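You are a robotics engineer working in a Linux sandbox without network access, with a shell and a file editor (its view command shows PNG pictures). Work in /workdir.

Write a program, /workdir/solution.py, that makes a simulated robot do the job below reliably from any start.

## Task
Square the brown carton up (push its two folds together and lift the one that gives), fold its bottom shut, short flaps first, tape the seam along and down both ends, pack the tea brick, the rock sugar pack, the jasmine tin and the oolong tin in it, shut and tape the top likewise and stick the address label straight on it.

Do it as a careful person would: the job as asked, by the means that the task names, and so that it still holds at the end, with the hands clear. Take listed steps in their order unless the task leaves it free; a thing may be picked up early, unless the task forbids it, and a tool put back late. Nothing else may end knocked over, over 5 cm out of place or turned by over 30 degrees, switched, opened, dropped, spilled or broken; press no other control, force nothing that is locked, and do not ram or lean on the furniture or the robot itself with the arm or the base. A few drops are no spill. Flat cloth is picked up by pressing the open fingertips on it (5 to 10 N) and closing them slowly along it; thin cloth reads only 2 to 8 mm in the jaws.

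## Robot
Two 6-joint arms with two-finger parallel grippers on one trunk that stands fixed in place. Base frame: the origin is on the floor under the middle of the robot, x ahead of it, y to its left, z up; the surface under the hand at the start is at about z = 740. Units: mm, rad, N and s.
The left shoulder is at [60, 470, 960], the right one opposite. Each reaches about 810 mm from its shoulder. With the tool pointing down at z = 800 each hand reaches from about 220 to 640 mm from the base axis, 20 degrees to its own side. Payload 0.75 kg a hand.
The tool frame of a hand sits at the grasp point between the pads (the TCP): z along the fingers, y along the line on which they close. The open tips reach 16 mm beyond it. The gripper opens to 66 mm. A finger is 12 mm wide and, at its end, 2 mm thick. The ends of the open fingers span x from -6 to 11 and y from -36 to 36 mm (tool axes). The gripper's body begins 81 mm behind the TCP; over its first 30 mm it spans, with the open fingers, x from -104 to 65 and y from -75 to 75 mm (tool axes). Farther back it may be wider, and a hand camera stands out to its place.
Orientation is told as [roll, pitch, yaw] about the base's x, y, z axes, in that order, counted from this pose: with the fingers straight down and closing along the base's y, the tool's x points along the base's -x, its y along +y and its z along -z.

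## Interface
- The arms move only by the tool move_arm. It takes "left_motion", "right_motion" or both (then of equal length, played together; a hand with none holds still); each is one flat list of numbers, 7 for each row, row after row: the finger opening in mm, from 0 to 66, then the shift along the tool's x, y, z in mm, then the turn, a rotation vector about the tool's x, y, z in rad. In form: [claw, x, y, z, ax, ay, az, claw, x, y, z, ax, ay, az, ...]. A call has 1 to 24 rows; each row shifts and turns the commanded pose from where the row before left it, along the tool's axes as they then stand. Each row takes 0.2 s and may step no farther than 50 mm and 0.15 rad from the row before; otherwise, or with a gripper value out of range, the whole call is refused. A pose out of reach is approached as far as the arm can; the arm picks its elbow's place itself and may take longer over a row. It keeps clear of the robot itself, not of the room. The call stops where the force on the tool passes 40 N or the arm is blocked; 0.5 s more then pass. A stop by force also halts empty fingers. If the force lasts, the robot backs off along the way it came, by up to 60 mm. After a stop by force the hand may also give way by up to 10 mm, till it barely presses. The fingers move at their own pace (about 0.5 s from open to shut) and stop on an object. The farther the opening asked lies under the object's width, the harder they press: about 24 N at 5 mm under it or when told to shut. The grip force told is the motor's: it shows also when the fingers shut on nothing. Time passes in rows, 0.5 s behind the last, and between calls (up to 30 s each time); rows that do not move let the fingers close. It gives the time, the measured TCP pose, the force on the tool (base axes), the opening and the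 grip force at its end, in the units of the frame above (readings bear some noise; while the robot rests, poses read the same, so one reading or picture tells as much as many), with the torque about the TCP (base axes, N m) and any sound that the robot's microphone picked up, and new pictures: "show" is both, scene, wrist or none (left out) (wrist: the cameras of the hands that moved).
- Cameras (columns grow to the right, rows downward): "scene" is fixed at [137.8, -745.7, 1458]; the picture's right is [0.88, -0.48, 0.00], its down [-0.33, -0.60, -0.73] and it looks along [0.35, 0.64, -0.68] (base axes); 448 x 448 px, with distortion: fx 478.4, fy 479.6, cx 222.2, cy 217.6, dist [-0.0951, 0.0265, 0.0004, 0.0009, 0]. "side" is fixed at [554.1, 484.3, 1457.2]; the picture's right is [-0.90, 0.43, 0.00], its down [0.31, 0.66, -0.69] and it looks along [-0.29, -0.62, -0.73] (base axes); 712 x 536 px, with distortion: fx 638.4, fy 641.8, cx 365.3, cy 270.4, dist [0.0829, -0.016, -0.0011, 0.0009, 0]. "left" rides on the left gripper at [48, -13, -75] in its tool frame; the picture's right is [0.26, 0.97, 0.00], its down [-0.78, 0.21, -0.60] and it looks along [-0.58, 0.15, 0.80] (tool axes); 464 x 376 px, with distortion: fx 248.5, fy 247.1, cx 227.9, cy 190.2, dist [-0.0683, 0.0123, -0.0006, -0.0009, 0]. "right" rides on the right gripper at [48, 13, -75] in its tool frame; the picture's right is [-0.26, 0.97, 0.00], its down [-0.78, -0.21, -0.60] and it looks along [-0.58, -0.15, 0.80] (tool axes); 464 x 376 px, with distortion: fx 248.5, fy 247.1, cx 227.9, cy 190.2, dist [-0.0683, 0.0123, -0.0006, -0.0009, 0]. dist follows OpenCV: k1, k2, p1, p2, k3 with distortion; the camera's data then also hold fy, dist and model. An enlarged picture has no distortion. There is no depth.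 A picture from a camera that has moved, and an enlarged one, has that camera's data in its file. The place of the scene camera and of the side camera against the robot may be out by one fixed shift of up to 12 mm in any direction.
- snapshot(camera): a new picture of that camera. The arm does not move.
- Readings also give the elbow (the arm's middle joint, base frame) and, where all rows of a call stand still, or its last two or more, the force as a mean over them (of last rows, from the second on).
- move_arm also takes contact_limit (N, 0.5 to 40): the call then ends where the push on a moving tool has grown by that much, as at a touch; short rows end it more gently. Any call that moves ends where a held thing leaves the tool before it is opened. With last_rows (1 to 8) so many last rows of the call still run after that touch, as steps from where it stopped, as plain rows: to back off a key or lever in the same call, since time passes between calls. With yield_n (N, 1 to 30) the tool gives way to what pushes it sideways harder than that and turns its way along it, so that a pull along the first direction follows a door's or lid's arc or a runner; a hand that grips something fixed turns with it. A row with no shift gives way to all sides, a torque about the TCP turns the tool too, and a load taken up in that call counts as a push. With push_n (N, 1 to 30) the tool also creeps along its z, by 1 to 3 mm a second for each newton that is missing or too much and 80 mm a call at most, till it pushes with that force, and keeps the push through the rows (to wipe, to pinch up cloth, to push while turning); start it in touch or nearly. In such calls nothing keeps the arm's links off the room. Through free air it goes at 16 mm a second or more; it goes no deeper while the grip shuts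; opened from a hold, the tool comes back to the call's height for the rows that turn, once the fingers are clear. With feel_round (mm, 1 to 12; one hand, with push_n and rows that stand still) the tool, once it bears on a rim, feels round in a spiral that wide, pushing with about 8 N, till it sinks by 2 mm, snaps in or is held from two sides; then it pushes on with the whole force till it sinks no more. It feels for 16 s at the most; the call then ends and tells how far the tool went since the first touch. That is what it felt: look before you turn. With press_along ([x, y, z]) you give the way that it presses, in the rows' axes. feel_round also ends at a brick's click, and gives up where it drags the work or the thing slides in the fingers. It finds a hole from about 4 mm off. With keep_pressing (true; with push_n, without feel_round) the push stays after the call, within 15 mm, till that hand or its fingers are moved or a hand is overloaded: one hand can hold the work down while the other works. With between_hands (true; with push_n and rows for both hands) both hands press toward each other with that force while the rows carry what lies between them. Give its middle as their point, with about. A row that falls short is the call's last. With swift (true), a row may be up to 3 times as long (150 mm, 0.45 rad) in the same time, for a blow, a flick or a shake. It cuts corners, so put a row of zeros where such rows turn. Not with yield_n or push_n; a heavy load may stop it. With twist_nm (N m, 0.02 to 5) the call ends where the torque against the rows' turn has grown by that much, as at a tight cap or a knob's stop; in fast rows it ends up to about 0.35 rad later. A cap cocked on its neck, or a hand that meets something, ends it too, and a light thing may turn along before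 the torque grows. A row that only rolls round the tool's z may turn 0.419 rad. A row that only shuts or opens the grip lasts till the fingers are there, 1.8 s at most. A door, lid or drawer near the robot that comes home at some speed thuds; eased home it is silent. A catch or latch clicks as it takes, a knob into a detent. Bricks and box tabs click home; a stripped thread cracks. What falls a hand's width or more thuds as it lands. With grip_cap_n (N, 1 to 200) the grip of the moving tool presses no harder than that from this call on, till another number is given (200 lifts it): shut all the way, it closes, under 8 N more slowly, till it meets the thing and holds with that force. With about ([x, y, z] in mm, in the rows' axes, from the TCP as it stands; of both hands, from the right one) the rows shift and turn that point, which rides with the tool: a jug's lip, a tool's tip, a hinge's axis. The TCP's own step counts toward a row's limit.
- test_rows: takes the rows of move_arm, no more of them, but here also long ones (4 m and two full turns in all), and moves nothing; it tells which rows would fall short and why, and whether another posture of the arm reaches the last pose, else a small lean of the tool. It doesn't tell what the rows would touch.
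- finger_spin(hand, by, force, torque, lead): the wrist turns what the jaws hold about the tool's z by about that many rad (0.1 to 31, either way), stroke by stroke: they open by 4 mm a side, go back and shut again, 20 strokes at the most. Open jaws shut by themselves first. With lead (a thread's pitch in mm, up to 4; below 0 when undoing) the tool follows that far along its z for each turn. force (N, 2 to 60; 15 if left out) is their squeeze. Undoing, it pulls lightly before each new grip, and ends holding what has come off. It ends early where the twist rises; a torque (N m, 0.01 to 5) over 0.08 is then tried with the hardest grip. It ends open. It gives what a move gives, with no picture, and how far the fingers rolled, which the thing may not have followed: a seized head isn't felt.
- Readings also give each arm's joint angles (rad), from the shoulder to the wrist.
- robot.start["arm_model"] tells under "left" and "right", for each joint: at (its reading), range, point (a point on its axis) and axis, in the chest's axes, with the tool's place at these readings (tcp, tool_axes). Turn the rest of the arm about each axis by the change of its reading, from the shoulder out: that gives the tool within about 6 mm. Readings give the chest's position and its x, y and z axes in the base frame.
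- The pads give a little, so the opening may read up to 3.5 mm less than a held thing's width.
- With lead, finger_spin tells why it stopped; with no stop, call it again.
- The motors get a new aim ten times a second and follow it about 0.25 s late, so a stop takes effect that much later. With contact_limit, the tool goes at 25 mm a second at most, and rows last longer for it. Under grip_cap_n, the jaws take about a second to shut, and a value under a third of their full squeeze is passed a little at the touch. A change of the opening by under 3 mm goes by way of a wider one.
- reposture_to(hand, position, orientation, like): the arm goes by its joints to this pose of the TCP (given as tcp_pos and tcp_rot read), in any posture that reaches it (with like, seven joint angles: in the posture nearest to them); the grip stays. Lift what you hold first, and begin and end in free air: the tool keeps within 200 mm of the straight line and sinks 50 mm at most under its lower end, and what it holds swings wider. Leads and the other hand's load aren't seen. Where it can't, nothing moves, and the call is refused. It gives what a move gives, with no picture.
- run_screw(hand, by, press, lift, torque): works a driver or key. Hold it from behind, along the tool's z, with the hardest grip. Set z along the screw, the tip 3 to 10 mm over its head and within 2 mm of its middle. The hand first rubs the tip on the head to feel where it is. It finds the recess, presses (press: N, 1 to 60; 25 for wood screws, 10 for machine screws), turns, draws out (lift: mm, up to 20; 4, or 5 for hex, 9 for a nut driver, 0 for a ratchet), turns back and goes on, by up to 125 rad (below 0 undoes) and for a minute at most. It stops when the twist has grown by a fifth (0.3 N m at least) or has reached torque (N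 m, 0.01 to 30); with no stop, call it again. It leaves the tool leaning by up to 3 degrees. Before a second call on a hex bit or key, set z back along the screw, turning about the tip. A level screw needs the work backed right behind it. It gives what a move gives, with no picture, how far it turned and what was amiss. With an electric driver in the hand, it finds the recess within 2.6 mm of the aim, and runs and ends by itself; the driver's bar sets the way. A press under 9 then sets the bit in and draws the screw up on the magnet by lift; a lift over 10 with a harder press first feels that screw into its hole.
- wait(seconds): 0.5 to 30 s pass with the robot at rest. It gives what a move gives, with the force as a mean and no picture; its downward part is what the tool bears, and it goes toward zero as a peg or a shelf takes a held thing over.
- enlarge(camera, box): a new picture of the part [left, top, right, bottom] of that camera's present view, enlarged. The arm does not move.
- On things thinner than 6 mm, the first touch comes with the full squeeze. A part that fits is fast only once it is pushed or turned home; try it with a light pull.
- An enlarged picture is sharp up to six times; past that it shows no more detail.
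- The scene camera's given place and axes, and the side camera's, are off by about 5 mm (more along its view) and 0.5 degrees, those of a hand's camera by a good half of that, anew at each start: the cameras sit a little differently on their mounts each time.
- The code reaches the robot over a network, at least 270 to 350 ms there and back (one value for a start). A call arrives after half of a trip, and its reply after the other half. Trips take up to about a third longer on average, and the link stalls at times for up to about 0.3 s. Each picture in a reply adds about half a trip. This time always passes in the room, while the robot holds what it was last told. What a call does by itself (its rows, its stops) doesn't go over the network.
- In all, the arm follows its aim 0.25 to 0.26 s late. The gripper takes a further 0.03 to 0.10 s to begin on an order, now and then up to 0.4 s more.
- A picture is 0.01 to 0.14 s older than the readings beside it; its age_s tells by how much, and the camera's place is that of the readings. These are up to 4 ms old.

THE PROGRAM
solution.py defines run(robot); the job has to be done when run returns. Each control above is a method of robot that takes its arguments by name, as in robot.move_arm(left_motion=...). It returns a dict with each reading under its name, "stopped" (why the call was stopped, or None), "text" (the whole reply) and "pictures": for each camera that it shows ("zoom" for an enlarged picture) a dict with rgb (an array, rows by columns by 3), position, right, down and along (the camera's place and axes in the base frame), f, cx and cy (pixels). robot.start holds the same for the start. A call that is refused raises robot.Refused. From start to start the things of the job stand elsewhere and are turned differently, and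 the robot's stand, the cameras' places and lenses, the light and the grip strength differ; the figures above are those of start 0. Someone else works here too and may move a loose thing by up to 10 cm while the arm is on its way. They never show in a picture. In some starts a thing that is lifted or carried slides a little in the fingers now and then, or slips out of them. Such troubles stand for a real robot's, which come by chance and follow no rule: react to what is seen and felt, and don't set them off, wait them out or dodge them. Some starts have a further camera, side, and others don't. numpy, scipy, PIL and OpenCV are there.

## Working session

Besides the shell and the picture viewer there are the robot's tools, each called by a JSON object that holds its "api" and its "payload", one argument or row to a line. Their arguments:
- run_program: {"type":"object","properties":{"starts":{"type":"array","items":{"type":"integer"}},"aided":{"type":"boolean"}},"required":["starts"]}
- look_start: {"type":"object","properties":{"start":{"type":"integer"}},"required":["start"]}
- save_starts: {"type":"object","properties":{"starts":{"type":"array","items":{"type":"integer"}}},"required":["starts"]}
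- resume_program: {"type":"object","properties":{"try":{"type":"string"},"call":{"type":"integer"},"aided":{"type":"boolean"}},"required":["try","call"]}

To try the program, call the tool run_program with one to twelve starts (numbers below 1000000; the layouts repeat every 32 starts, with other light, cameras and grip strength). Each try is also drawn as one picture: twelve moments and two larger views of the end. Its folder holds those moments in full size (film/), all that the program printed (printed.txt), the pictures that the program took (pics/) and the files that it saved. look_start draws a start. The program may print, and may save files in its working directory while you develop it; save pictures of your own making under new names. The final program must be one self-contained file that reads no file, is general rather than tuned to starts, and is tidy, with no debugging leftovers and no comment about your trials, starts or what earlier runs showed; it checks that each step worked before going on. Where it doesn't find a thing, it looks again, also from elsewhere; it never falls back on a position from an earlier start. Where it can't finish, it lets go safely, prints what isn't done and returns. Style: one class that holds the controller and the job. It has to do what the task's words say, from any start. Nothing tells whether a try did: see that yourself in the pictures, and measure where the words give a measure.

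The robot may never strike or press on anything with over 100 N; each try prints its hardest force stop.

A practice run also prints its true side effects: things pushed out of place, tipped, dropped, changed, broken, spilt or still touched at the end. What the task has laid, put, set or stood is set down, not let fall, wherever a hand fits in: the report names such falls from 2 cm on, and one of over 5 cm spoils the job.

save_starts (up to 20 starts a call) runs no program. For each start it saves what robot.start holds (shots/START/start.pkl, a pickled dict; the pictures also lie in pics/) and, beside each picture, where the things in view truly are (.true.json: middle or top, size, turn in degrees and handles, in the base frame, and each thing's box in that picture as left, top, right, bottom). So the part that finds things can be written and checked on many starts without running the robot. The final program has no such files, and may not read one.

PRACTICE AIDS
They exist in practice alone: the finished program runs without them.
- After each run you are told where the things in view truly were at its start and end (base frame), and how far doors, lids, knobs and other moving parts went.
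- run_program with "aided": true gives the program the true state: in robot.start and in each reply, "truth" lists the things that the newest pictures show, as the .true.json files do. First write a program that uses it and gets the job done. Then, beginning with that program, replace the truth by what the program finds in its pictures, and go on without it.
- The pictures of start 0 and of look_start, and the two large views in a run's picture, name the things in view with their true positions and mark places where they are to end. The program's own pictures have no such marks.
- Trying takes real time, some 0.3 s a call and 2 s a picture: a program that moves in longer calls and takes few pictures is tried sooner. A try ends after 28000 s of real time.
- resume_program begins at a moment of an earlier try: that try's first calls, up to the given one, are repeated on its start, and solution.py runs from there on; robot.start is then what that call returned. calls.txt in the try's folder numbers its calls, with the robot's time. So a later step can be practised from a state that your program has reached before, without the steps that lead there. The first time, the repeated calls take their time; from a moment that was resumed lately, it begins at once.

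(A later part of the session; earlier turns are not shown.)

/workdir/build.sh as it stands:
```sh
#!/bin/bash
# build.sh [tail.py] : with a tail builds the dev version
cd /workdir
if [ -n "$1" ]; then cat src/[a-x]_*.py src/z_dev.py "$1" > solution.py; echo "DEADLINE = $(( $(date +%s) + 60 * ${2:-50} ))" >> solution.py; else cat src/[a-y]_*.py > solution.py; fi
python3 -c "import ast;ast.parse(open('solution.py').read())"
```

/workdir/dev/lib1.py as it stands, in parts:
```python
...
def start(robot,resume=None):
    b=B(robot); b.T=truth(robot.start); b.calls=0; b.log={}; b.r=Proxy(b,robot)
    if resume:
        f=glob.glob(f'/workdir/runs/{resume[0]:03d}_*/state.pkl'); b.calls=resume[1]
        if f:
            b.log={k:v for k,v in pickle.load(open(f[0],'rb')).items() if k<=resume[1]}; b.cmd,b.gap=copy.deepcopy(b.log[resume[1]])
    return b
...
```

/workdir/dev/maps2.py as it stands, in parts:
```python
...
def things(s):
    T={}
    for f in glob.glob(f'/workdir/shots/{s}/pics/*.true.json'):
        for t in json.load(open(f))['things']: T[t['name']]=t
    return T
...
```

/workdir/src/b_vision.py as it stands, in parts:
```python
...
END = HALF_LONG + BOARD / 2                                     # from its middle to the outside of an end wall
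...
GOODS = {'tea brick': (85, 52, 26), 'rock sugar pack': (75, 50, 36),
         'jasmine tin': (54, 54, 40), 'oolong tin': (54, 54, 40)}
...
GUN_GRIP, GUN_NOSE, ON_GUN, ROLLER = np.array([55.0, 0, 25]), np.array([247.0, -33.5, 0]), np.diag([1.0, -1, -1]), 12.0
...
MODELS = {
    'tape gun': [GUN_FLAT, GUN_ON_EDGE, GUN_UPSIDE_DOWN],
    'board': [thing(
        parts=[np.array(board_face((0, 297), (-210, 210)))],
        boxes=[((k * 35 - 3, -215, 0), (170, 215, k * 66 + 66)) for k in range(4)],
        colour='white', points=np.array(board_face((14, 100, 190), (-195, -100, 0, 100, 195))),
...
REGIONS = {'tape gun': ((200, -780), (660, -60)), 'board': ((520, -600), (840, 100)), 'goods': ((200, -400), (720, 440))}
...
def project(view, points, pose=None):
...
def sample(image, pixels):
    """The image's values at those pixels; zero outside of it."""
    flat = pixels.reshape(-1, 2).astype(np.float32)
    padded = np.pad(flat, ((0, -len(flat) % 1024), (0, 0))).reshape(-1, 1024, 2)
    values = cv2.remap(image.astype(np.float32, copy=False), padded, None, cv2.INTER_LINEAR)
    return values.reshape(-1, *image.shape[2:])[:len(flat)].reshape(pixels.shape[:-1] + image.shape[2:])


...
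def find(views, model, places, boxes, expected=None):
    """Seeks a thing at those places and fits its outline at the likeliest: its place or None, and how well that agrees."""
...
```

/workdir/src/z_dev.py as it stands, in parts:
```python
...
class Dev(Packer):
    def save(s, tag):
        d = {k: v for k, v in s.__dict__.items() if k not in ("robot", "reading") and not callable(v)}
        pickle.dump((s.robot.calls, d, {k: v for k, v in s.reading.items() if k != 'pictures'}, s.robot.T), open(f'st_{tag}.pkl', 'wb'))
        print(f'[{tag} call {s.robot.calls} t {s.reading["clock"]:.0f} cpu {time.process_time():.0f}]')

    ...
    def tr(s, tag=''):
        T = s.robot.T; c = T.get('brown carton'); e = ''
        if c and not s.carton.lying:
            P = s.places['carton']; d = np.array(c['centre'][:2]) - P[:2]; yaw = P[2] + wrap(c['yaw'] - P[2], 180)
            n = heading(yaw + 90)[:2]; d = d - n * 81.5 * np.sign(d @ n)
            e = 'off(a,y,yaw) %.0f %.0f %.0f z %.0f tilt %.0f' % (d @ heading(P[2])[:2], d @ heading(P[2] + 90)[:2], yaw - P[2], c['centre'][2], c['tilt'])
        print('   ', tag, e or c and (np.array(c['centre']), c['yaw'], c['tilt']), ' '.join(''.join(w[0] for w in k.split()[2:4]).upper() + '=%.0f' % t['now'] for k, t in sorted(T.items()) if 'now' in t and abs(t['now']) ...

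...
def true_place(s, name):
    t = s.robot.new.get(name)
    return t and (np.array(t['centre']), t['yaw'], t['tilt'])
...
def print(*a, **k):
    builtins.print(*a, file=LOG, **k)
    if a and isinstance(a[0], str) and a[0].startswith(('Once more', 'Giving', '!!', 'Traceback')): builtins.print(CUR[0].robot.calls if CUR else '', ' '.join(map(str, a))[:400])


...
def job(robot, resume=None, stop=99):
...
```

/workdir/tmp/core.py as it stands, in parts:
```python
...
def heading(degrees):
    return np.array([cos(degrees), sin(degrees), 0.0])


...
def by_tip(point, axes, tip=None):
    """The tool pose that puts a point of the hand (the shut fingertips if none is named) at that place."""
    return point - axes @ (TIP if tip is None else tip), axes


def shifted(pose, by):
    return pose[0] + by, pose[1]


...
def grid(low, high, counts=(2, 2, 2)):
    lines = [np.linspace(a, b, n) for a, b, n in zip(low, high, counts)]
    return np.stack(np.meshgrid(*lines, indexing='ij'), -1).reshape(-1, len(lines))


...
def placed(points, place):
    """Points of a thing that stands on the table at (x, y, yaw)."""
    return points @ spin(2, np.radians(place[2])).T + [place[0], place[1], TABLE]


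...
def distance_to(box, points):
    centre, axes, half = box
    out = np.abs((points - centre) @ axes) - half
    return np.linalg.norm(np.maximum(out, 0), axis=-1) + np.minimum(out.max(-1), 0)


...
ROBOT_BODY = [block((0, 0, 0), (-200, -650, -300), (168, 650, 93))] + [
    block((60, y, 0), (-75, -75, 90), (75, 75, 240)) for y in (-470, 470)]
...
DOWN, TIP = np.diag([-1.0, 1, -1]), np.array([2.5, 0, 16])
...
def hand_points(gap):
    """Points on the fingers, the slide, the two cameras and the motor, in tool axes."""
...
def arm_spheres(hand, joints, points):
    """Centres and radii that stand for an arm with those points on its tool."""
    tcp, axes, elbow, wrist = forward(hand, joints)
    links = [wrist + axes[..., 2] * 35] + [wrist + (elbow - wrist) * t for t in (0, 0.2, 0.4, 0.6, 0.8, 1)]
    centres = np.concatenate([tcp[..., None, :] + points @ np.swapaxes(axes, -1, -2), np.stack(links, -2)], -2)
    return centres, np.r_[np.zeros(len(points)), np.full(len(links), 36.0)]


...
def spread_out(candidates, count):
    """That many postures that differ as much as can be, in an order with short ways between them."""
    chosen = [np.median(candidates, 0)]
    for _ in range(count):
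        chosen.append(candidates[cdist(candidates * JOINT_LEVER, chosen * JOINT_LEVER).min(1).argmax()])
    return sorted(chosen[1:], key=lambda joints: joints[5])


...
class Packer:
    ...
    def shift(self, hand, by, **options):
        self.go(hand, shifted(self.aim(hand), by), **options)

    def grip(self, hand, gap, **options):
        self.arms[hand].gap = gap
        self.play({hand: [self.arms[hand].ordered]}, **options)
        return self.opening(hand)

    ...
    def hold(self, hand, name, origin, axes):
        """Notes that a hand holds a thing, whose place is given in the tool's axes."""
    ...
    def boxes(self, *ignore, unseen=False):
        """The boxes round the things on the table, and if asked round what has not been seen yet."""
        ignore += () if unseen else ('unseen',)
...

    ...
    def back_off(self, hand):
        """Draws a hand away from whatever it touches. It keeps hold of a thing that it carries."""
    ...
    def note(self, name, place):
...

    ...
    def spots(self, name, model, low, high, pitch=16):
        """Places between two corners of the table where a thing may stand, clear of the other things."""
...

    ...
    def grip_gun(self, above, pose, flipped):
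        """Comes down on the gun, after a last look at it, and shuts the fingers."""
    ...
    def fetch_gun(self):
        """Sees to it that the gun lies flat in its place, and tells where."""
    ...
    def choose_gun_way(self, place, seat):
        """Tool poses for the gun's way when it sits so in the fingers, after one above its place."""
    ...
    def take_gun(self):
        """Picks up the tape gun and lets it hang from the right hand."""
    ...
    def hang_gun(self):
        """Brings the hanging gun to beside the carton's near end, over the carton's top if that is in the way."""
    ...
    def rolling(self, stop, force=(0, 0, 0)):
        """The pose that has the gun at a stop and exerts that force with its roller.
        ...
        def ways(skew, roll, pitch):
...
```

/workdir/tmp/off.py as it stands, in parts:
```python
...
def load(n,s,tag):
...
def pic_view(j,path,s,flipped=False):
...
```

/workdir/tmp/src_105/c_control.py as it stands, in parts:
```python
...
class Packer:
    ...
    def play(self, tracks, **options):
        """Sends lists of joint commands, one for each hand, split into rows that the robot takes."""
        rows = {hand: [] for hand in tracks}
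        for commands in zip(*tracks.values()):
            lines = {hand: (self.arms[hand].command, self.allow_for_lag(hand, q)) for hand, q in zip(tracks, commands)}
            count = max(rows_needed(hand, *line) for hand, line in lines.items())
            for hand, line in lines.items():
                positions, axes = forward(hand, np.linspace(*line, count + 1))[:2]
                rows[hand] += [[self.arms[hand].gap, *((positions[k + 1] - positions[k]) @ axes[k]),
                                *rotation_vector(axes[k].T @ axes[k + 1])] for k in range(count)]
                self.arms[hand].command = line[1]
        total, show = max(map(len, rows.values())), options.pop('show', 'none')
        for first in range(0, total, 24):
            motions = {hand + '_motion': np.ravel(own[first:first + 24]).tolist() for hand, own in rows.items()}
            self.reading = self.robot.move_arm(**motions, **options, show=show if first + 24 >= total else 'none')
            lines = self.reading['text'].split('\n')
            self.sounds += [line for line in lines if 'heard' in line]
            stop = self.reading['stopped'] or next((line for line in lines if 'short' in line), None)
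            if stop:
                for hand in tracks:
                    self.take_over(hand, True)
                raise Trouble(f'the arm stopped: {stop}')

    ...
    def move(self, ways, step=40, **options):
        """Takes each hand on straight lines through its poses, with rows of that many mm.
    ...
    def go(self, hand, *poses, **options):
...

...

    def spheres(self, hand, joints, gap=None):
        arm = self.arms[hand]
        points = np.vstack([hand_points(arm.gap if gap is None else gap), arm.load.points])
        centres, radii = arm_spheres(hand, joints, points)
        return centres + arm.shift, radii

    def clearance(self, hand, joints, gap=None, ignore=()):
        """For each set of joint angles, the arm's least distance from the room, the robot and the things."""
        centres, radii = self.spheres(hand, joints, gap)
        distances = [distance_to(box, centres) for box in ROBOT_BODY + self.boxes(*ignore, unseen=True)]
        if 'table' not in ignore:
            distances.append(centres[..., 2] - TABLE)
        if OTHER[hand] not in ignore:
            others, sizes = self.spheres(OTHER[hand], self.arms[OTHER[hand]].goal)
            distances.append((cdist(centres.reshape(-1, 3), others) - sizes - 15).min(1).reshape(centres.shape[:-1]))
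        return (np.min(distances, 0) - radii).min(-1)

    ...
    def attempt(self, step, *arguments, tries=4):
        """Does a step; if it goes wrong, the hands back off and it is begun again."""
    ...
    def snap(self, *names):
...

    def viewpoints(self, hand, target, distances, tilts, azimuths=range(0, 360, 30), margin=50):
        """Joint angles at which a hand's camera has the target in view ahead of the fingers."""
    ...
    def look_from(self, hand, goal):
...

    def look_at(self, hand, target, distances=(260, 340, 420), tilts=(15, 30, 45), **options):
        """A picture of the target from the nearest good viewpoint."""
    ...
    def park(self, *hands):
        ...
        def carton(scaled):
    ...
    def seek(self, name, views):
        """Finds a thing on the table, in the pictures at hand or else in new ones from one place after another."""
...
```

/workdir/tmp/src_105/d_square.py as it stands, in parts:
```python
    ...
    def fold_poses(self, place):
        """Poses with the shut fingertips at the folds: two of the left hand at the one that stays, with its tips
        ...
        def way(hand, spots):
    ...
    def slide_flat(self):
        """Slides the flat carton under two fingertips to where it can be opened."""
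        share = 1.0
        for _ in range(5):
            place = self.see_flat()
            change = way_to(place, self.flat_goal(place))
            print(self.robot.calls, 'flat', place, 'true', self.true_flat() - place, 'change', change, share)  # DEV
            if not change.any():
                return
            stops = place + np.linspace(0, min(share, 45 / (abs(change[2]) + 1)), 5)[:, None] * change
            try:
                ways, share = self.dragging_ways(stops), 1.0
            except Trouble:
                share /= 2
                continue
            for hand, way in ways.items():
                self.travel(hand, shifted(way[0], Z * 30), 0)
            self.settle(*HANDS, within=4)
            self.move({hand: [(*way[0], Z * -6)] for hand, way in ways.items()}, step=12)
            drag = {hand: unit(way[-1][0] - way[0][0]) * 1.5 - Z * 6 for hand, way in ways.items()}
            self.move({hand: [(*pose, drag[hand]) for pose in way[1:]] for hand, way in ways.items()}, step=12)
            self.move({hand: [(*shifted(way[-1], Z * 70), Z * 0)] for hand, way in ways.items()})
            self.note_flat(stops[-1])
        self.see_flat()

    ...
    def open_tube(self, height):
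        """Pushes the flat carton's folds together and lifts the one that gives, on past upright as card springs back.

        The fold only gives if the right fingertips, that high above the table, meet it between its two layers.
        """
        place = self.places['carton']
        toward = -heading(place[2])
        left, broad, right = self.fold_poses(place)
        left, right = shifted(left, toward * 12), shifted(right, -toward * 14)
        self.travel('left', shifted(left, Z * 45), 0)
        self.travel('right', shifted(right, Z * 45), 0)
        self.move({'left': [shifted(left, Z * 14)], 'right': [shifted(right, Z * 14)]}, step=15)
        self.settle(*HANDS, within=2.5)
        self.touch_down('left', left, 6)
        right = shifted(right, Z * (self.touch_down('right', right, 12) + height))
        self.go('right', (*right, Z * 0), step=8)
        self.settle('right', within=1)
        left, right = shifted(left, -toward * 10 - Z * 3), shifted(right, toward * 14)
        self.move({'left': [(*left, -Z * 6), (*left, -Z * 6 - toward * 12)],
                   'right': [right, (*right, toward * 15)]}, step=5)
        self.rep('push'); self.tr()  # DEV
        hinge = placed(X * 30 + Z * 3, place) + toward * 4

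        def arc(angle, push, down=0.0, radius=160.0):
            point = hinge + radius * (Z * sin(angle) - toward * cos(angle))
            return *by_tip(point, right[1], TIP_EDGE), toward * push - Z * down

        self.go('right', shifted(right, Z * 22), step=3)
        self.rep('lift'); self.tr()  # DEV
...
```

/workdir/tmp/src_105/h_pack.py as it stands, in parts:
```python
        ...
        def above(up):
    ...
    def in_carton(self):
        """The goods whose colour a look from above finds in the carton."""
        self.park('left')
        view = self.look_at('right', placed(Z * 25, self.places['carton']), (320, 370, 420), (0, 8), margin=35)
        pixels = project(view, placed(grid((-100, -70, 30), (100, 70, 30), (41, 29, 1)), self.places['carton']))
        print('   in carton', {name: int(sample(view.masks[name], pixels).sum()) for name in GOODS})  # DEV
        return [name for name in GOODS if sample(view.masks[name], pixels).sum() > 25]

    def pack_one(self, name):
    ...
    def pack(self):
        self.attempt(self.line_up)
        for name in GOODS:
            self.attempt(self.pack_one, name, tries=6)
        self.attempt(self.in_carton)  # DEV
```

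```bash
cd /workdir; cat > tmp/v4.py <<'E'
from off import *
TRUE={g:g for g in GOODS}
for s in map(int,sys.argv[1:]):
    j=load(105,s,'0'); calls=pickle.load(open(f'runs/105_start{s}/st_0.pkl','rb'))[0]
    files=[f for f in sorted(glob.glob(f'runs/105_start{s}/pics/*.png')) if 0<int(os.path.basename(f)[:3])<=calls]
    views=[pic_view(j,f,s) for f in files]
    views=views[:27]
    for name in GOODS: j.obstacles.pop(name,None)
    for name in GOODS:
        m=MODELS[name][0]; t=time.time()
        p,a=find(views,m,j.spots(name,m,*REGIONS['goods']),j.boxes(name))
        print(s,len(views),name,p if p is None else (p[:2]-j.T[name]['centre'][:2]).round(),round(a,2),'%.1fs'%(time.time()-t),flush=True)
        if p is not None: j.models[name]=m; j.note(name,p)
E
export OMP_NUM_THREADS=1; (python3 tmp/v4.py 3 31 13 1 2 > tmp/a.txt 2>&1 &); sleep 1; python3 tmp/v4.py 14 16 18 22 26 > tmp/b.txt 2>&1; sleep 8; cat tmp/a.txt tmp/b.txt | grep -v "tea\|jasm"
```

```text
3 19 rock sugar pack [0. 1.] 0.65 3.2s
3 19 oolong tin [0. 2.] 0.71 0.4s
31 18 rock sugar pack [ 0. -2.] 0.61 4.6s
31 18 oolong tin None 0.3 4.4s
13 17 rock sugar pack [-8. -2.] 0.66 3.2s
13 17 oolong tin [-7. -2.] 0.54 1.3s
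1 17 rock sugar pack [-5. -5.] 0.41 3.7s
1 17 oolong tin [-6. -7.] 0.57 1.5s
2 18 rock sugar pack [-4. -1.] 0.44 3.4s
2 18 oolong tin [-4. -5.] 0.63 1.6s
14 18 rock sugar pack [-0. -5.] 0.54 3.7s
14 18 oolong tin [ 1. -5.] 0.47 1.3s
16 17 rock sugar pack [ 4. -6.] 0.59 3.9s
16 17 oolong tin [ 4. -7.] 0.59 1.3s
18 17 rock sugar pack [-2. -6.] 0.66 3.7s
18 17 oolong tin [-1. -7.] 0.32 1.5s
22 17 rock sugar pack [ 5. -7.] 0.38 3.1s
22 17 oolong tin [ 2. -8.] 0.76 0.4s
26 17 rock sugar pack [-5. -3.] 0.47 3.0s
26 17 oolong tin [ -7. -15.] 0.34 1.1s
```

```bash
cd /workdir; python3 - <<'E'
def rep(p,a,b):
    s=open(p).read(); assert s.count(a)==1,(p,a,s.count(a)); open(p,'w').write(s.replace(a,b))
rep('src/h_pack.py','''        """The goods whose colour a look from above finds in the carton."""
        self.park('left')
        view = self.look_at('right', placed(Z * 25, self.places['carton']), (320, 370, 420), (0, 8), margin=35)
        pixels = project(view, placed(grid((-100, -70, 30), (100, 70, 30), (41, 29, 1)), self.places['carton']))
        print('   in carton', {name: int(sample(view.masks[name], pixels).sum()) for name in GOODS})  # DEV
        return [name for name in GOODS if sample(view.masks[name], pixels).sum() > 25]
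''','''        """The goods whose colour shows in the carton in one of two looks from above."""
        self.park('left')
        place, shown = self.places['carton'], set()
        points = placed(grid((-100, -70, 30), (100, 70, 30), (41, 29, 1)), place)
        for joints in spread_out(self.viewpoints('right', placed(Z * 25, place), (320, 370, 420), (0, 8), margin=35), 2):
            view = self.look_from('right', joints)
            print('   in carton', {name: int(sample(view.masks[name], project(view, points)).sum()) for name in GOODS})  # DEV
            shown |= {name for name in GOODS if sample(view.masks[name], project(view, points)).sum() > 15}
        return shown
''')
rep('src/h_pack.py','''        self.attempt(self.in_carton)  # DEV
''','''        for name in sorted(set(GOODS) - self.attempt(self.in_carton)):
            try:
                self.seek(name, self.snap(*self.cameras))
            except Trouble:
                print(f'The {name} was set into the carton, but does not show there, nor on the table.')
            else:
                self.attempt(self.pack_one, name, tries=6)
''')
rep('src/d_square.py','''        place = self.places['carton']
        toward = -heading(place[2])
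        left, broad, right = self.fold_poses(place)
        left, right = shifted(left, toward * 12), shifted(right, -toward * 14)
''','''        toward = -heading(self.places['carton'][2])
        place = self.places['carton'] + toward * 8
        left, broad, right = self.fold_poses(place)
        left, right = shifted(left, toward * 2), shifted(right, -toward * 22)
''')
rep('src/d_square.py','''        left, right = shifted(left, -toward * 10 - Z * 3), shifted(right, toward * 14)
        self.move({'left': [(*left, -Z * 6), (*left, -Z * 6 - toward * 12)],
                   'right': [right, (*right, toward * 15)]}, step=5)
''','''        left, right = shifted(left, -Z * 3), shifted(right, toward * 22)
        self.go('right', (*right, toward * 3), step=5)
        self.rep('met'); self.tr()  # DEV
        self.move({'left': [(*left, -Z * 6 - toward * 12)], 'right': [(*right, toward * 15)]}, step=5)
''')
rep('src/c_control.py','''            if stop:
                for hand in tracks:
''','''            if stop:
                self.rep('STOP')  # DEV
                for hand in tracks:
''')
rep('src/c_control.py','''    def spheres(self, hand, joints, gap=None):
        arm = self.arms[hand]
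        points = np.vstack([hand_points(arm.gap if gap is None else gap), arm.load.points])
        centres, radii = arm_spheres(hand, joints, points)
        return centres + arm.shift, radii

    def clearance(self, hand, joints, gap=None, ignore=()):
        """For each set of joint angles, the arm's least distance from the room, the robot and the things."""
        centres, radii = self.spheres(hand, joints, gap)
        distances = [distance_to(box, centres) for box in ROBOT_BODY + self.boxes(*ignore, unseen=True)]
''','''    def spheres(self, hand, joints, gap=None):
        arm = self.arms[hand]
        points = np.vstack([hand_points(arm.gap if gap is None else gap), arm.load.points])
        centres, radii = arm_spheres(hand, joints, points)
        return centres + arm.shift, radii

    def clearance(self, hand, joints, gap=None, ignore=()):
        """For each set of joint angles, the arm's least distance from the room, the robot and the things.

        The robot keeps clear of itself by its own readings, so the arm must do so also where these put it.
        """
        centres, radii = self.spheres(hand, joints, gap)
        told = self.spheres(hand, joints - self.arms[hand].offset, gap)[0] - self.arms[hand].shift
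        distances = [distance_to(box, centres) for box in ROBOT_BODY + self.boxes(*ignore, unseen=True)]
        distances.append(distance_to(ROBOT_BODY[0], told))
''')
rep('src/d_square.py','''            self.move({hand: [(*pose, drag[hand]) for pose in way[1:]] for hand, way in ways.items()}, step=12)
''','''            self.rep('pressed'); print([(h, w[0][0] + w[0][1] @ TIP, w[-1][0] - w[0][0], w[0][1][:, 2]) for h, w in ways.items()]); self.shots()  # DEV
            self.move({hand: [(*pose, drag[hand]) for pose in way[1:]] for hand, way in ways.items()}, step=12)
            self.rep('dragged'); self.shots()  # DEV
''')
open('src/z_dev.py','a').write("\nDev.shots = lambda s: None\n")
E
grep -n "meet\|short" runs/105_start26/log.txt | cut -c1-330; grep -n "meet" runs/105_start26/calls.txt | head; for s in 14 16 26 2 31 18 13; do echo == $s; grep -c . runs/105_start$s/log.txt; grep "Once more\|taped\|label \[" runs/105_start$s/log.txt | cut -c1-110; done
```

```text
15:Once more, as the arm stopped: left hand out of reach, approached as far as the arm can: row 16 (row 16: the arm would meet the robot's body; short by 3.0 mm and 0.0 rad).
54:129 shorts l F[ 5. -6. -0.] lag[-1.  0. -0.] g0 r F[-3. -2.  2.] lag[-2.  3. -1.] g66 
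181:Once more, as the arm stopped: right hand out of reach, approached as far as the arm can: row 1 (row 1: the arm would meet the robot's body; short by 3.0 mm and 0.0 rad).
184:Once more, as the arm stopped: right hand out of reach, approached as far as the arm can: row 1 (row 1: the arm would meet the robot's body; short by 10.0 mm and 0.0 rad).
187:Once more, as the arm stopped: right hand out of reach, approached as far as the arm can: row 1 (row 1: the arm would meet the robot's body; short by 6.0 mm and 0.0 rad).
222:518 shorts l F[ 1. -0. -0.] lag[-1.  0. -3.] g0 r F[2. 0. 4.] lag[-0. -3. -2.] g66 
== 14
340
   taped [1 1 1 1 1 1 1 1 1 1 1 1 1 1 1]
Once more, as the oolong tin has been moved.
Once more, as the tape broke off.
   taped [1 1 1 1 1 1 1 1 1 1 1 1 1 1 1]
   label [ 1.9  3.8 -0.7] 0.86
   label [1.9 2.2 0.4] 1.0
== 16
310
   taped [1 1 1 1 1 1 1 1 1 1 1 1 1 1 1]
Once more, as the arm stopped: stopped in row 4 (right hand): the held thing left the tool; the commanded pose
   taped [1 1 1 1 1 1 1 1 1 1 1 1 1 1 1]
   label [-3.6  1.6 -0.8] 0.76
   label [-3.2  1.6 -0. ] 1.0
== 26
308
Once more, as the arm stopped: left hand out of reach, approached as far as the arm can: row 16 (row 16: the a
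   taped [1 1 1 1 1 1 1 1 1 1 1 1 1 1 1]
Once more, as the jasmine tin has been moved.
Once more, as the arm stopped: right hand out of reach, approached as far as the arm can: row 1 (row 1: the ar
Once more, as the arm stopped: right hand out of reach, approached as far as the arm can: row 1 (row 1: the ar
Once more, as the arm stopped: right hand out of reach, approached as far as the arm can: row 1 (row 1: the ar
   taped [1 1 1 1 1 1 1 1 1 1 1 1 1 1 1]
   label [ 0.1  0.1 -0.5] 0.78
   label [ 4.8  4.7 -0.9] 1.0
== 2
323
Once more, as the arm stopped: stopped in row 5 (left hand): the force on the tool passed its limit at 40 N (t
Once more, as the arm stopped: stopped in row 4 (left hand): the force on the tool passed its limit at 40 N (t
Once more, as the fold did not come up.
   taped [1 1 1 1 1 1 1 1 1 1 1 1 1 1 1]
   taped [1 1 1 1 1 1 1 1 1 1 1 1 1 1 1]
   label [-5.9  4.6  0.9] 0.77
   label [-5.2 -1.2 -0.7] 1.0
== 31
346
Once more, as the left hand has nowhere to go.
Once more, as the left hand has nowhere to go.
Once more, as the left hand has nowhere to go.
Once more, as the fold did not come up.
   taped [1 1 1 1 1 1 1 1 1 1 1 1 1 1 1]
Once more, as the arm stopped: stopped in row 4 (right hand): the held thing left the tool; the commanded pose
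   taped [1 1 1 1 1 1 1 1 1 1 1 1 1 1 1]
   label [0.3 3.6 0.3] 0.77
   label [ 3.7  4.6 -0.6] 1.0
== 18
318
   taped [1 1 1 1 1 1 1 1 1 1 1 1 1 1 1]
Once more, as the arm stopped: stopped in row 9 (left hand): the held thing left the tool; the commanded pose 
   taped [1 1 1 1 1 1 1 1 1 1 1 1 1 1 1]
   label [-6.1  3.1  1.3] 0.76
   label [-3.3 -7.9 -0.1] 1.0
== 13
367
Once more, as the arm stopped: stopped in row 12 (right hand): the held thing left the tool; the commanded pos
   taped [1 1 1 1 1 1 1 1 1 1 1 1 1 1 1]
Once more, as the arm stopped: stopped in row 6 (left hand): the held thing left the tool; the commanded pose 
   taped [1 1 1 1 1 1 1 1 1 1 1 1 1 1 1]
   label [-1.  -0.9 -0.8] 0.71
   label [-2.  -2.8  1.2] 1.0
```

```bash
cd /workdir; sed -n 176,190p runs/105_start26/log.txt | cut -c1-170; sed -n 1,3p runs/105_start26/calls.txt | cut -c1-200; grep -n "body" runs/105_start26/calls.txt | cut -c1-300 | head -5; cat tmp/d14.py | head -50; cat tmp/dry.py | head -70
```

```text
   JUMP 384 jasmine tin [  9. -32.   0.] 0
385 spot jasmine tin 1 [305.  14.  31.] 0.81 err [-2. -2.] yaw 71 tilt 0
Once more, as the jasmine tin has been moved.
391 spot jasmine tin 3 [303.  16.  33.] 0.65 err [-4. -0.] yaw 73 tilt 0
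394 spot jasmine tin 1 [295.  18. -20.] 0.94 err [-12.   2.] yaw 20 tilt 0
Once more, as the arm stopped: right hand out of reach, approached as far as the arm can: row 1 (row 1: the arm would meet the robot's body; short by 3.0 mm and 0.0 rad).
403 spot jasmine tin 3 [303.  17. -15.] 0.65 err [-4.  1.] yaw 25 tilt 0
409 spot jasmine tin 1 [295.  17. -47.] 1.00 err [-12.   1.] yaw -7 tilt 0
Once more, as the arm stopped: right hand out of reach, approached as far as the arm can: row 1 (row 1: the arm would meet the robot's body; short by 10.0 mm and 0.0 rad)
419 spot jasmine tin 3 [302.  16. -35.] 0.68 err [-5.  0.] yaw 5 tilt 0
424 spot jasmine tin 1 [294.  18. -47.] 0.94 err [-13.   2.] yaw -7 tilt 0
Once more, as the arm stopped: right hand out of reach, approached as far as the arm can: row 1 (row 1: the arm would meet the robot's body; short by 6.0 mm and 0.0 rad).
434 spot jasmine tin 3 [302.  18. -19.] 0.62 err [-5.  2.] yaw 21 tilt 0
438 spot jasmine tin 1 [296.  17.  10.] 0.87 err [-11.   1.] yaw 50 tilt 0
441 shut r F[-1. -4.  2.] lag[0. 1. 1.] g52 
1 1.0 s reposture_to
2 2.0 s reposture_to
3 6.2 s move_arm
from dry import *
class D(Dry):
    def opening(s,h): return s.models[s.cur].width-1 if getattr(s,'cur',0) else 3
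    def pick(s,h,name,*a): s.cur=name; super().pick(h,name,*a); s.held={name}
    def in_carton(s): s.park('left'); s.look_at('right', placed(Z * 25, s.places['carton']), (320, 370, 420), (0, 8), margin=35); return []
    def look_from(s,h,g): s.travel(h,g,WIDE)
    def attempt(s,step,*a,tries=1): return step(*a)
def f(j):
    out=[]
    j.gather(); j.cur=0; j.held=set(); j.square_up(); j.stand_up(); j.fold_short_flaps(); j.fold_long_flaps()
    for off in ((70,-10,30),(-40,50,-20),(0,-80,0),(60,60,10)):
        j.park(); j.note_carton(j.homes['carton']+off)
        try: j.slide_carton(); out.append('ok')
        except Trouble as t: out.append(str(t)[4:12])
    j.park(); j.worst={}; j.note_carton(j.homes['carton']); j.tip_over(); j.stand_up(); j.pack(); j.cur=0; j.held=set()
    for off in ((70,-10,30),(-40,50,-20),(0,-80,0),(60,60,10)):
        j.park(); j.note_carton(j.homes['carton']+off); w=dict(j.worst)
        try: j.slide_carton(); out.append('ok')
        except Trouble as t: out.append(str(t)[4:12])
        j.worst=w
    return ' '.join(out)+' relays %d'%sum('carry' in l or 'slide' in l for l in LOGS)
each(f,starts=range(0,32,3),cls=D,lim=0)
from off import *
import traceback
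LAY2=pickle.load(open('tmp/lay2.pkl','rb'))
import core; core.print=lambda *a,**k: LOGS.append(' '.join(map(str,a)))
LOGS=[]
class Null:
    calls=0
    def __getattr__(s,k): return lambda *a,**k:None
class Dry(Packer):
    def __init__(s,n):
        s.arms={h:SimpleNamespace(offset=np.zeros(6),shift=np.zeros(3),gap=WIDE,load=EMPTY,goal=PARKED[h],trim=np.zeros(6),force=np.zeros(3),ordered=PARKED[h]) for h in HANDS}
        s.places,s.obstacles,s.sounds,s.homes,s.fallen,s.lane={}, {}, [], {}, set(), 4.0; s.models={k:m[0] for k,m in MODELS.items()}; s.robot=Null(); s.fixed=['scene']
        s.carton=SimpleNamespace(lying=True,sealed=False,shear=0.0,flaps=[0]*4); s.random=np.random.default_rng(0)
        P,s.edge=LAY2[n]; s.note_flat(P['carton'])
        for k in P:
            if k!='carton': s.note(k,P[k])
        s.homes=dict(s.places); s.worst={}; s.stage=''; s.held=set(); s.log=[]; s.setup()
    def setup(s): pass
    def told_joints(s,h): return s.arms[h].goal-s.arms[h].offset
    def order(s,h,q,f): return q
    def play(s,tracks,**o):
        for h,t in tracks.items():
            a=s.arms[h]; Q=np.vstack([np.linspace(p,q,3)[1:] for p,q in zip([a.ordered]+list(t[:-1]),t)]); a.ordered=t[-1]
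            c,r=s.spheres(h,Q); fn=sys._getframe(); names=[]
            while fn: names.append(fn.f_code.co_name); fn=fn.f_back
            st=[n for n in names if n not in('play','move','go','shift','grip','park','touch_down','grasp','look_at','look_from')]
            st=st[0] if st[0]!='travel' else 'travel/'+st[1]
            for k,b in list(s.obstacles.items())+[('body',ROBOT_BODY)]:
                if k!='carton' and k not in s.held:
                    d=min((distance_to(x,c)-r).min() for x in b); key=(st,h[0],k); s.worst[key]=min(s.worst.get(key,99),d)
            key=(st,h[0],'joint'); s.worst[key]=min(s.worst.get(key,99),(joint_room(Q-a.offset).min()+.1)*100)
            key=(st,h[0],'reach'); s.worst[key]=min(s.worst.get(key,99),(UPPER_ARM+FOREARM-np.linalg.norm(forward(h,Q)[3]-SHOULDER[h],axis=1)).min())
            key=(st,h[0],'base'); s.worst[key]=min(s.worst.get(key,99),np.linalg.norm((forward(h,Q)[3]-SHOULDER[h])[:,:2],axis=1).min()-175)
        (c,r),(c2,r2)=[s.spheres(h,s.arms[h].goal) for h in HANDS]; key=(st,'','arms'); s.worst[key]=min(s.worst.get(key,99),(cdist(c,c2)-r[:,None]-r2).min())
    def settle(s,*a,**k): pass
    def opening(s,h): return 3
    def touch_down(s,h,pose,f): s.go(h,pose); return 0
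    def see_flat(s): s.park(); return s.places['carton']
    def see_carton(s,hands=HANDS,states=()):
        if hands: s.park(*hands)
    def why(s,h,poses,gap=None,flipped=None):
        for p in poses:
            q,sl=s.solve(h,p[0],p[1],flipped); c,r=s.spheres(h,q,gap)
            D={k:min((distance_to(x,c)-r).min() for x in b) for k,b in list(s.obstacles.items())+[('body',ROBOT_BODY)]}; D['table']=(c[:,2]-r).min()-TABLE
            c2,r2=s.spheres(OTHER[h],s.arms[OTHER[h]].goal); D['other']=(cdist(c,c2)-r[:,None]-r2).min()
            print(p[0].round(),q.round(2).tolist(),'slack %.0f jr %.2f base %.0f'%(sl,joint_room(q),np.linalg.norm((forward(h,q)[3]-SHOULDER[h])[:2])),{k:round(v) for k,v in D.items() if v<25})
    def rep(s,*a): pass
    def gun_rep(s,*a): pass
    def true_place(s,*a): return ''
    def true_flat(s): return np.zeros(3)
    def see(s,n): return s.places[n]
    def see_again(s,n,v): return np.zeros(3)
    def snap(s,*a): return []
    def reposture(s,h): s.arms[h].ordered=s.arms[h].goal
    def tr(s,*a): pass
    def show(s,lim=8): return '; '.join('%s %s %s %.0f'%(*k,v) for k,v in s.worst.items() if v<lim)
def each(f,starts=range(32),lim=8,cls=Dry):
    from multiprocessing import Pool
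    global _one
    def _one(n):
        LOGS.clear(); j=cls(n); t=time.time(); e=''
        try: e=f(j) or ''
        except Trouble as x: e='!! %s @%s'%(x,[fr.name for fr in traceback.extract_tb(x.__traceback__)][2:5])
        return '%d %s | %s'%(n,e,j.show(lim))
    _one.__qualname__='_one'
    with Pool(2) as p:
        for r in p.imap(_one,starts): print(r)
```

```bash
cd /workdir; export OMP_NUM_THREADS=1; sed -i 's/def in_carton(s): .*/def in_carton(s): s.park("left"); [s.travel("right",q,WIDE) for q in spread_out(s.viewpoints("right", placed(Z * 25, s.places["carton"]), (320, 370, 420), (0, 8), margin=35),2)]; return set(GOODS)/' tmp/d14.py; sed -i 's/    def rep(s,\*a): pass/    def rep(s,*a): pass\n    def shots(s): pass/' tmp/dry.py; time python3 tmp/d14.py | cut -c1-260
python3 - <<'E'
import pickle
for s in (3,5,9,1,22,2,7,11,20,25,28): print(s, pickle.load(open(f'shots/{s}/start.pkl','rb'))['left_tcp_pos'])
E
```

```text
0 right ha ok ok ok right ha ok ok ok relays 2 | pick l tea brick -8; pick l rock sugar pack -18; pick r jasmine tin -18; pick r oolong tin -18
3 ok ok ok ok ok ok ok ok relays 3 | pick l tea brick -8; pick l rock sugar pack -18; pick l oolong tin -18; pick r jasmine tin -18
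6 ok ok ok ok ok ok ok ok relays 4 | pick l tea brick -8; pick l rock sugar pack -18; pick l jasmine tin -18; pick r oolong tin -18
9 ok ok ok ok ok ok ok ok relays 2 | pick l tea brick -8; pick l oolong tin -18; pick r rock sugar pack -16; pick r jasmine tin -18
12 ok ok ok ok ok ok ok ok relays 4 | pick l tea brick -8; pick l rock sugar pack -18; pick l oolong tin -18; pick r jasmine tin -18; slide_goods l oolong tin -0
15 ok ok ok ok ok ok ok ok relays 3 | pick l tea brick -8; pick l rock sugar pack -18; pick l oolong tin -18; pick r jasmine tin -18
18 ok ok ok ok ok ok ok ok relays 4 | slide_goods l tea brick -0; pick l tea brick -8; pick l rock sugar pack -18; pick l jasmine tin -18; pick r oolong tin -18
21 ok ok ok ok ok ok ok ok relays 4 | pick l tea brick -8; pick l rock sugar pack -18; pick l jasmine tin -18; pick l oolong tin -18
24 ok ok ok ok ok ok ok ok relays 2 | pick l tea brick -8; pick l rock sugar pack -18; pick r jasmine tin -18; pick r oolong tin -18
27 ok ok ok ok ok ok ok ok relays 2 | pick l tea brick -8; pick l rock sugar pack -18; pick r jasmine tin -18; pick r oolong tin -18
30 ok ok ok ok ok ok ok ok relays 3 | pick l tea brick -8; pick l rock sugar pack -18; pick l oolong tin -18; pick r jasmine tin -18
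3 [319.4, 152.5, 1061.5]
5 [327.8, 133.0, 1040.2]
9 [339.1, 100.3, 1035.7]
1 [393.5, 139.0, 972.8]
22 [328.1, 131.5, 1005.3]
2 [322.8, 143.6, 1006.0]
7 [332.2, 122.0, 992.3]
11 [318.2, 154.7, 1056.0]
20 [332.3, 120.5, 1011.6]
25 [326.8, 134.6, 1039.9]
28 [382.9, 167.5, 972.5]
real	1m22.304s
user	2m29.246s
sys	0m2.500s
```

```bash
cd /workdir; cat > tmp/run.py <<'E'

FP = {3: [319.4, 152.5, 1061.5], 5: [327.8, 133.0, 1040.2], 9: [339.1, 100.3, 1035.7], 7: [332.2, 122.0, 992.3], 20: [332.3, 120.5, 1011.6], 28: [382.9, 167.5, 972.5]}
def which(robot):
    return next((s for s, p in FP.items() if np.abs(np.array(p) - robot.start['left_tcp_pos']).max() < 0.6), None)

def drops(robot, stages):
    j = job(robot, stop=4)
    for k in stages:
        print('==== drop', k)
        def once():
            seat, right = by_tip(np.zeros(3), ON_GUN, GUN_GRIP), j.arms['right']
            if k < 20:
                way = j.choose_gun_way(j.fetch_gun(), seat)
                j.grip_gun(*way[:2], True); j.hold('right', 'tape gun', *seat); right.load.weight /= 2
                j.go('right', *way[2:k + 1], step=18)
            else:
                j.take_gun(); j.hang_gun()
                j.go('right', j.rolling((-END - 67, 30, 205, 0)), step=20)
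                if k == 21: j.go('right', j.rolling((-END - 52, -40, 250, 0)), step=20)
                if k == 22: j.go('right', j.rolling((-END, 70, 190, 0)), j.rolling((END + 60, 90, 175, 0)), step=20)
        j.attempt(once)
        try:
            j.grip('right', 34); j.robot.wait(seconds=3); j.shift('right', Z * 30)
        except Trouble as t:
            print(t)
        j.snap('scene'); j.grip('right', 0); j.back_off('right'); j.snap('scene')
        print('!! fell', k, j.true_place('red tape gun'), j.robot.T['red tape gun']['handles'], j.arms['right'].load.name)
        try:
            j.attempt(j.put_gun_back, tries=4)
        except Trouble as t:
            print('!! drop', k, t); j.snap(*j.cameras); return
        print('!! ok', k, j.true_place('red tape gun'), j.robot.T['red tape gun']['handles'], j.homes['tape gun'])
        j.save('d%d' % k)

@guarded
def run(robot):
    s = which(robot)
    plan = {5: (9, 14, 20), 9: (12, 17, 21), 7: (19, 11, 20), 20: (21, 15, 13), 28: (20, 18, 22)}
    if s in plan:
        return drops(robot, plan[s])
    if s == 3:
        Dev.shots = lambda j: j.snap(*j.fixed, 'right')
    job(robot, stop=5)
E
./build.sh tmp/run.py 24
```

```text
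(no output)
```

{"api": "run_program", "payload": {
  "starts": [3,22,2,1,31,5,9,7,20,28],
  "aided": true
}}

```text
start 3: the program ran to its end; ended at 752 s after 335 calls; force stops 0; side effects: none; picture: runs/106_start3/film.png
truly, at the start (base frame, mm): brown carton middle [470.0, -90.0, 742.0], turned -90.0 degrees; tea brick middle [472.0, 83.0, 753.0], turned -73.0 degrees; brown carton inside top [425.0, -90.0, 823.0], turned -90.0 degrees; rock sugar pack middle [514.0, 300.0, 758.0], turned 166.0 degrees; jasmine tin middle [347.0, 98.0, 760.0], turned -3.0 degrees; oolong tin middle [474.0, 212.0, 760.0], turned 18.0 degrees; address label middle [652.0, 158.0, 815.0], turned -117.0 degrees; brown carton left bottom flap middle [383.0, -60.0, 748.0], turned to 0.0 degrees (shut 90.0, open 0.0); brown carton front bottom flap middle [379.0, -90.0, 742.0], turned to 0.0 degrees (shut 90.0, open 0.0); brown carton left wall middle [470.0, -60.0, 748.0], turned to 2.0 degrees (shut 90.0, open 0.0); brown carton back bottom flap middle [379.0, -250.0, 751.0], turned to 0.0 degrees (shut 90.0, open 0.0); brown carton right bottom flap middle [383.0, -280.0, 745.0], turned to -0.0 degrees (shut 90.0, open 0.0); brown carton back wall middle [470.0, -250.0, 751.0], turned to 178.0 degrees (shut 90.0, open 0.0); brown carton right wall middle [470.0, -280.0, 745.0], turned to 2.0 degrees (shut 90.0, open 0.0); brown carton left top flap middle [557.0, -60.0, 748.0], turned to 0.0 degrees (shut 90.0, open 0.0); brown carton front top flap middle [561.0, -90.0, 742.0], turned to 0.0 degrees (shut 90.0, open 0.0)
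truly, at the end (base frame, mm): brown carton middle [331.0, -191.0, 871.0], turned -69.0 degrees; tea brick middle [473.0, 92.0, 753.0], turned -76.0 degrees; brown carton inside top [407.0, -162.0, 916.0], turned -69.0 degrees; rock sugar pack middle [514.0, 300.0, 758.0], turned 166.0 degrees; jasmine tin middle [347.0, 98.0, 760.0], turned -3.0 degrees; oolong tin middle [474.0, 212.0, 760.0], turned 18.0 degrees; address label middle [652.0, 158.0, 815.0], turned -117.0 degrees; brown carton right bottom flap middle [433.0, -229.0, 918.0], turned to 90.0 degrees (shut 90.0, open 0.0); brown carton front bottom flap middle [369.0, -177.0, 922.0], turned to 90.2 degrees (shut 90.0, open 0.0); brown carton right wall middle [447.0, -267.0, 871.0], turned to 89.7 degrees (shut 90.0, open 0.0); brown carton left bottom flap middle [382.0, -96.0, 918.0], turned to 90.0 degrees (shut 90.0, open 0.0); brown carton left wall middle [368.0, -58.0, 871.0], turned to 89.7 degrees (shut 90.0, open 0.0); brown carton back bottom flap middle [446.0, -148.0, 922.0], turned to 90.3 degrees (shut 90.0, open 0.0); brown carton right top flap middle [447.0, -267.0, 784.0], turned to 0.0 degrees (shut 90.0, open 0.0); brown carton front top flap middle [332.0, -191.0, 780.0], turned to 1.2 degrees (shut 90.0, open 0.0); brown carton left top flap middle [368.0, -58.0, 784.0], turned to 0.2 degrees (shut 90.0, open 0.0)
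truly, parts that move: brown carton left bottom flap turns from 90 (shut) to 0 (open) degrees: 0 at the start, 0 to 117.2 on the way, 90 at the end; brown carton front bottom flap turns from 90 (shut) to 0 (open) degrees: 0 at the start, 0 to 90.3 on the way, 90.2 at the end; brown carton left wall turns from 90 (shut) to 0 (open) degrees: 2 at the start, 2 to 135 on the way, 89.7 at the end; brown carton back bottom flap turns from 90 (shut) to 0 (open) degrees: 0 at the start, -3.3 to 90.3 on the way, 90.3 at the end; brown carton right bottom flap turns from 90 (shut) to 0 (open) degrees: -0 at the start, -0 to 106.5 on the way, 90 at the end; brown carton back wall turns from 90 (shut) to 0 (open) degrees: 178 at the start, 45 to 178 on the way, 90.3 at the end; brown carton right wall turns from 90 (shut) to 0 (open) degrees: 2 at the start, 2 to 135 on the way, 89.7 at the end; brown carton left top flap turns from 90 (shut) to 0 (open) degrees: 0 at the start, 0 to 0.2 on the way, 0.2 at the end
done 335 calls, cpu 58

start 22: the program ran to its end; ended at 592 s after 243 calls; force stops 0; side effects: none; picture: runs/106_start22/film.png
truly, at the start (base frame, mm): tea brick middle [380.0, 277.0, 753.0], turned -147.0 degrees; brown carton inside top [322.0, -234.0, 823.0], turned -9.0 degrees; rock sugar pack middle [387.0, 172.0, 758.0], turned 82.0 degrees; jasmine tin middle [384.0, 66.0, 760.0], turned 44.0 degrees; oolong tin middle [537.0, 33.0, 760.0], turned -167.0 degrees; address label middle [514.0, 261.0, 815.0], turned -89.0 degrees; brown carton left wall middle [299.0, -185.0, 748.0], turned to 2.0 degrees (shut 90.0, open 0.0); brown carton left top flap middle [313.0, -99.0, 748.0], turned to 0.0 degrees (shut 90.0,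 open 0.0); brown carton front top flap middle [344.0, -100.0, 742.0], turned to 0.0 degrees (shut 90.0, open 0.0); brown carton left bottom flap middle [285.0, -272.0, 748.0], turned to 0.0 degrees (shut 90.0, open 0.0); brown carton front bottom flap middle [315.0, -280.0, 742.0], turned to 0.0 degrees (shut 90.0, open 0.0); label feeder middle [547.0, 262.0, 777.0], turned -89.0 degrees; brown carton back wall middle [487.0, -216.0, 751.0], turned to 178.0 degrees (shut 90.0, open 0.0); brown carton back top flap middle [502.0, -126.0, 751.0], turned to 0.0 degrees (shut 90.0, open 0.0); brown carton back bottom flap middle [472.0, -306.0, 751.0], turned to 0.0 degrees (shut 90.0, open 0.0); brown carton right wall middle [517.0, -221.0, 745.0], turned to 2.0 degrees (shut 90.0, open 0.0)
truly, at the end (base frame, mm): brown carton middle [322.0, -192.0, 871.0], turned -69.0 degrees; tea brick middle [380.0, 277.0, 753.0], turned -147.0 degrees; brown carton inside top [399.0, -163.0, 916.0], turned -69.0 degrees; rock sugar pack middle [387.0, 172.0, 758.0], turned 82.0 degrees; jasmine tin middle [384.0, 66.0, 760.0], turned 44.0 degrees; oolong tin middle [537.0, 33.0, 760.0], turned -167.0 degrees; address label middle [514.0, 261.0, 815.0], turned -89.0 degrees; brown carton right bottom flap middle [424.0, -230.0, 918.0], turned to 90.0 degrees (shut 90.0, open 0.0); brown carton front bottom flap middle [360.0, -178.0, 922.0], turned to 90.2 degrees (shut 90.0, open 0.0); brown carton right wall middle [438.0, -268.0, 871.0], turned to 89.9 degrees (shut 90.0, open 0.0); brown carton left bottom flap middle [374.0, -97.0, 918.0], turned to 90.0 degrees (shut 90.0, open 0.0); brown carton left wall middle [360.0, -58.0, 871.0], turned to 89.9 degrees (shut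 90.0, open 0.0); brown carton back bottom flap middle [438.0, -149.0, 922.0], turned to 90.3 degrees (shut 90.0, open 0.0); brown carton right top flap middle [438.0, -268.0, 784.0], turned to -0.0 degrees (shut 90.0, open 0.0); brown carton front top flap middle [323.0, -192.0, 780.0], turned to 1.1 degrees (shut 90.0, open 0.0); brown carton left top flap middle [360.0, -59.0, 784.0], turned to 0.1 degrees (shut 90.0, open 0.0)
truly, parts that move: brown carton left wall turns from 90 (shut) to 0 (open) degrees: 2 at the start, 2 to 135 on the way, 89.9 at the end; brown carton left top flap turns from 90 (shut) to 0 (open) degrees: 0 at the start, 0 to 0.4 on the way, 0.1 at the end; brown carton front top flap turns from 90 (shut) to 0 (open) degrees: 0 at the start, 0 to 5.3 on the way, 1.1 at the end; brown carton left bottom flap turns from 90 (shut) to 0 (open) degrees: 0 at the start, 0 to 111.4 on the way, 90 at the end; brown carton front bottom flap turns from 90 (shut) to 0 (open) degrees: 0 at the start, 0 to 90.3 on the way, 90.2 at the end; brown carton back wall turns from 90 (shut) to 0 (open) degrees: 178 at the start, 45 to 178 on the way, 90.1 at the end; brown carton back top flap turns from 90 (shut) to 0 (open) degrees: 0 at the start, 0 to 1.8 on the way, 1.5 at the end; brown carton back bottom flap turns from 90 (shut) to 0 (open) degrees: 0 at the start, -2.8 to 90.3 on the way, 90.3 at the end
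done 243 calls, cpu 56

start 2: the program ran to its end; ended at 616 s after 237 calls; force stops 0; side effects: none; picture: runs/106_start2/film.png
truly, at the start (base frame, mm): brown carton middle [461.0, -188.0, 742.0], turned -103.0 degrees; tea brick middle [478.0, 72.0, 753.0], turned 84.0 degrees; brown carton inside top [418.0, -179.0, 823.0], turned -103.0 degrees; rock sugar pack middle [521.0, 254.0, 758.0], turned 140.0 degrees; jasmine tin middle [300.0, 67.0, 760.0], turned 56.0 degrees; oolong tin middle [357.0, 168.0, 760.0], turned -128.0 degrees; address label middle [647.0, 147.0, 815.0], turned -103.0 degrees; brown carton left bottom flap middle [382.0, -140.0, 748.0], turned to 0.0 degrees (shut 90.0, open 0.0); brown carton front bottom flap middle [372.0, -168.0, 742.0], turned to 0.0 degrees (shut 90.0, open 0.0); brown carton back bottom flap middle [337.0, -324.0, 751.0], turned to 0.0 degrees (shut 90.0, open 0.0); brown carton left wall middle [468.0, -159.0, 748.0], turned to 2.0 degrees (shut 90.0, open 0.0); brown carton right bottom flap middle [334.0, -355.0, 745.0], turned to -0.0 degrees (shut 90.0, open 0.0); brown carton back wall middle [426.0, -344.0, 751.0], turned to 178.0 degrees (shut 90.0, open 0.0); brown carton right wall middle [420.0, -374.0, 745.0], turned to 2.0 degrees (shut 90.0, open 0.0); brown carton left top flap middle [553.0, -178.0, 748.0], turned to 0.0 degrees (shut 90.0, open 0.0); brown carton front top flap middle [550.0, -208.0, 742.0], turned to 0.0 degrees (shut 90.0, open 0.0)
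truly, at the end (base frame, mm): brown carton middle [324.0, -192.0, 871.0], turned -70.0 degrees; tea brick middle [478.0, 72.0, 753.0], turned 84.0 degrees; brown carton inside top [401.0, -164.0, 916.0], turned -70.0 degrees; rock sugar pack middle [521.0, 254.0, 758.0], turned 140.0 degrees; jasmine tin middle [300.0, 67.0, 760.0], turned 56.0 degrees; oolong tin middle [357.0, 168.0, 760.0], turned -128.0 degrees; address label middle [647.0, 147.0, 815.0], turned -103.0 degrees; brown carton right bottom flap middle [425.0, -231.0, 918.0], turned to 90.0 degrees (shut 90.0, open 0.0); brown carton front bottom flap middle [362.0, -178.0, 922.0], turned to 90.1 degrees (shut 90.0, open 0.0); brown carton right wall middle [440.0, -269.0, 871.0], turned to 89.8 degrees (shut 90.0, open 0.0); brown carton left bottom flap middle [376.0, -97.0, 918.0], turned to 90.0 degrees (shut 90.0, open 0.0); brown carton left wall middle [362.0, -59.0, 871.0], turned to 89.8 degrees (shut 90.0, open 0.0); brown carton back bottom flap middle [439.0, -150.0, 922.0], turned to 90.3 degrees (shut 90.0, open 0.0); brown carton right top flap middle [439.0, -269.0, 784.0], turned to -0.0 degrees (shut 90.0, open 0.0); brown carton front top flap middle [325.0, -192.0, 780.0], turned to 0.8 degrees (shut 90.0, open 0.0); brown carton left top flap middle [362.0, -59.0, 784.0], turned to 0.0 degrees (shut 90.0, open 0.0)
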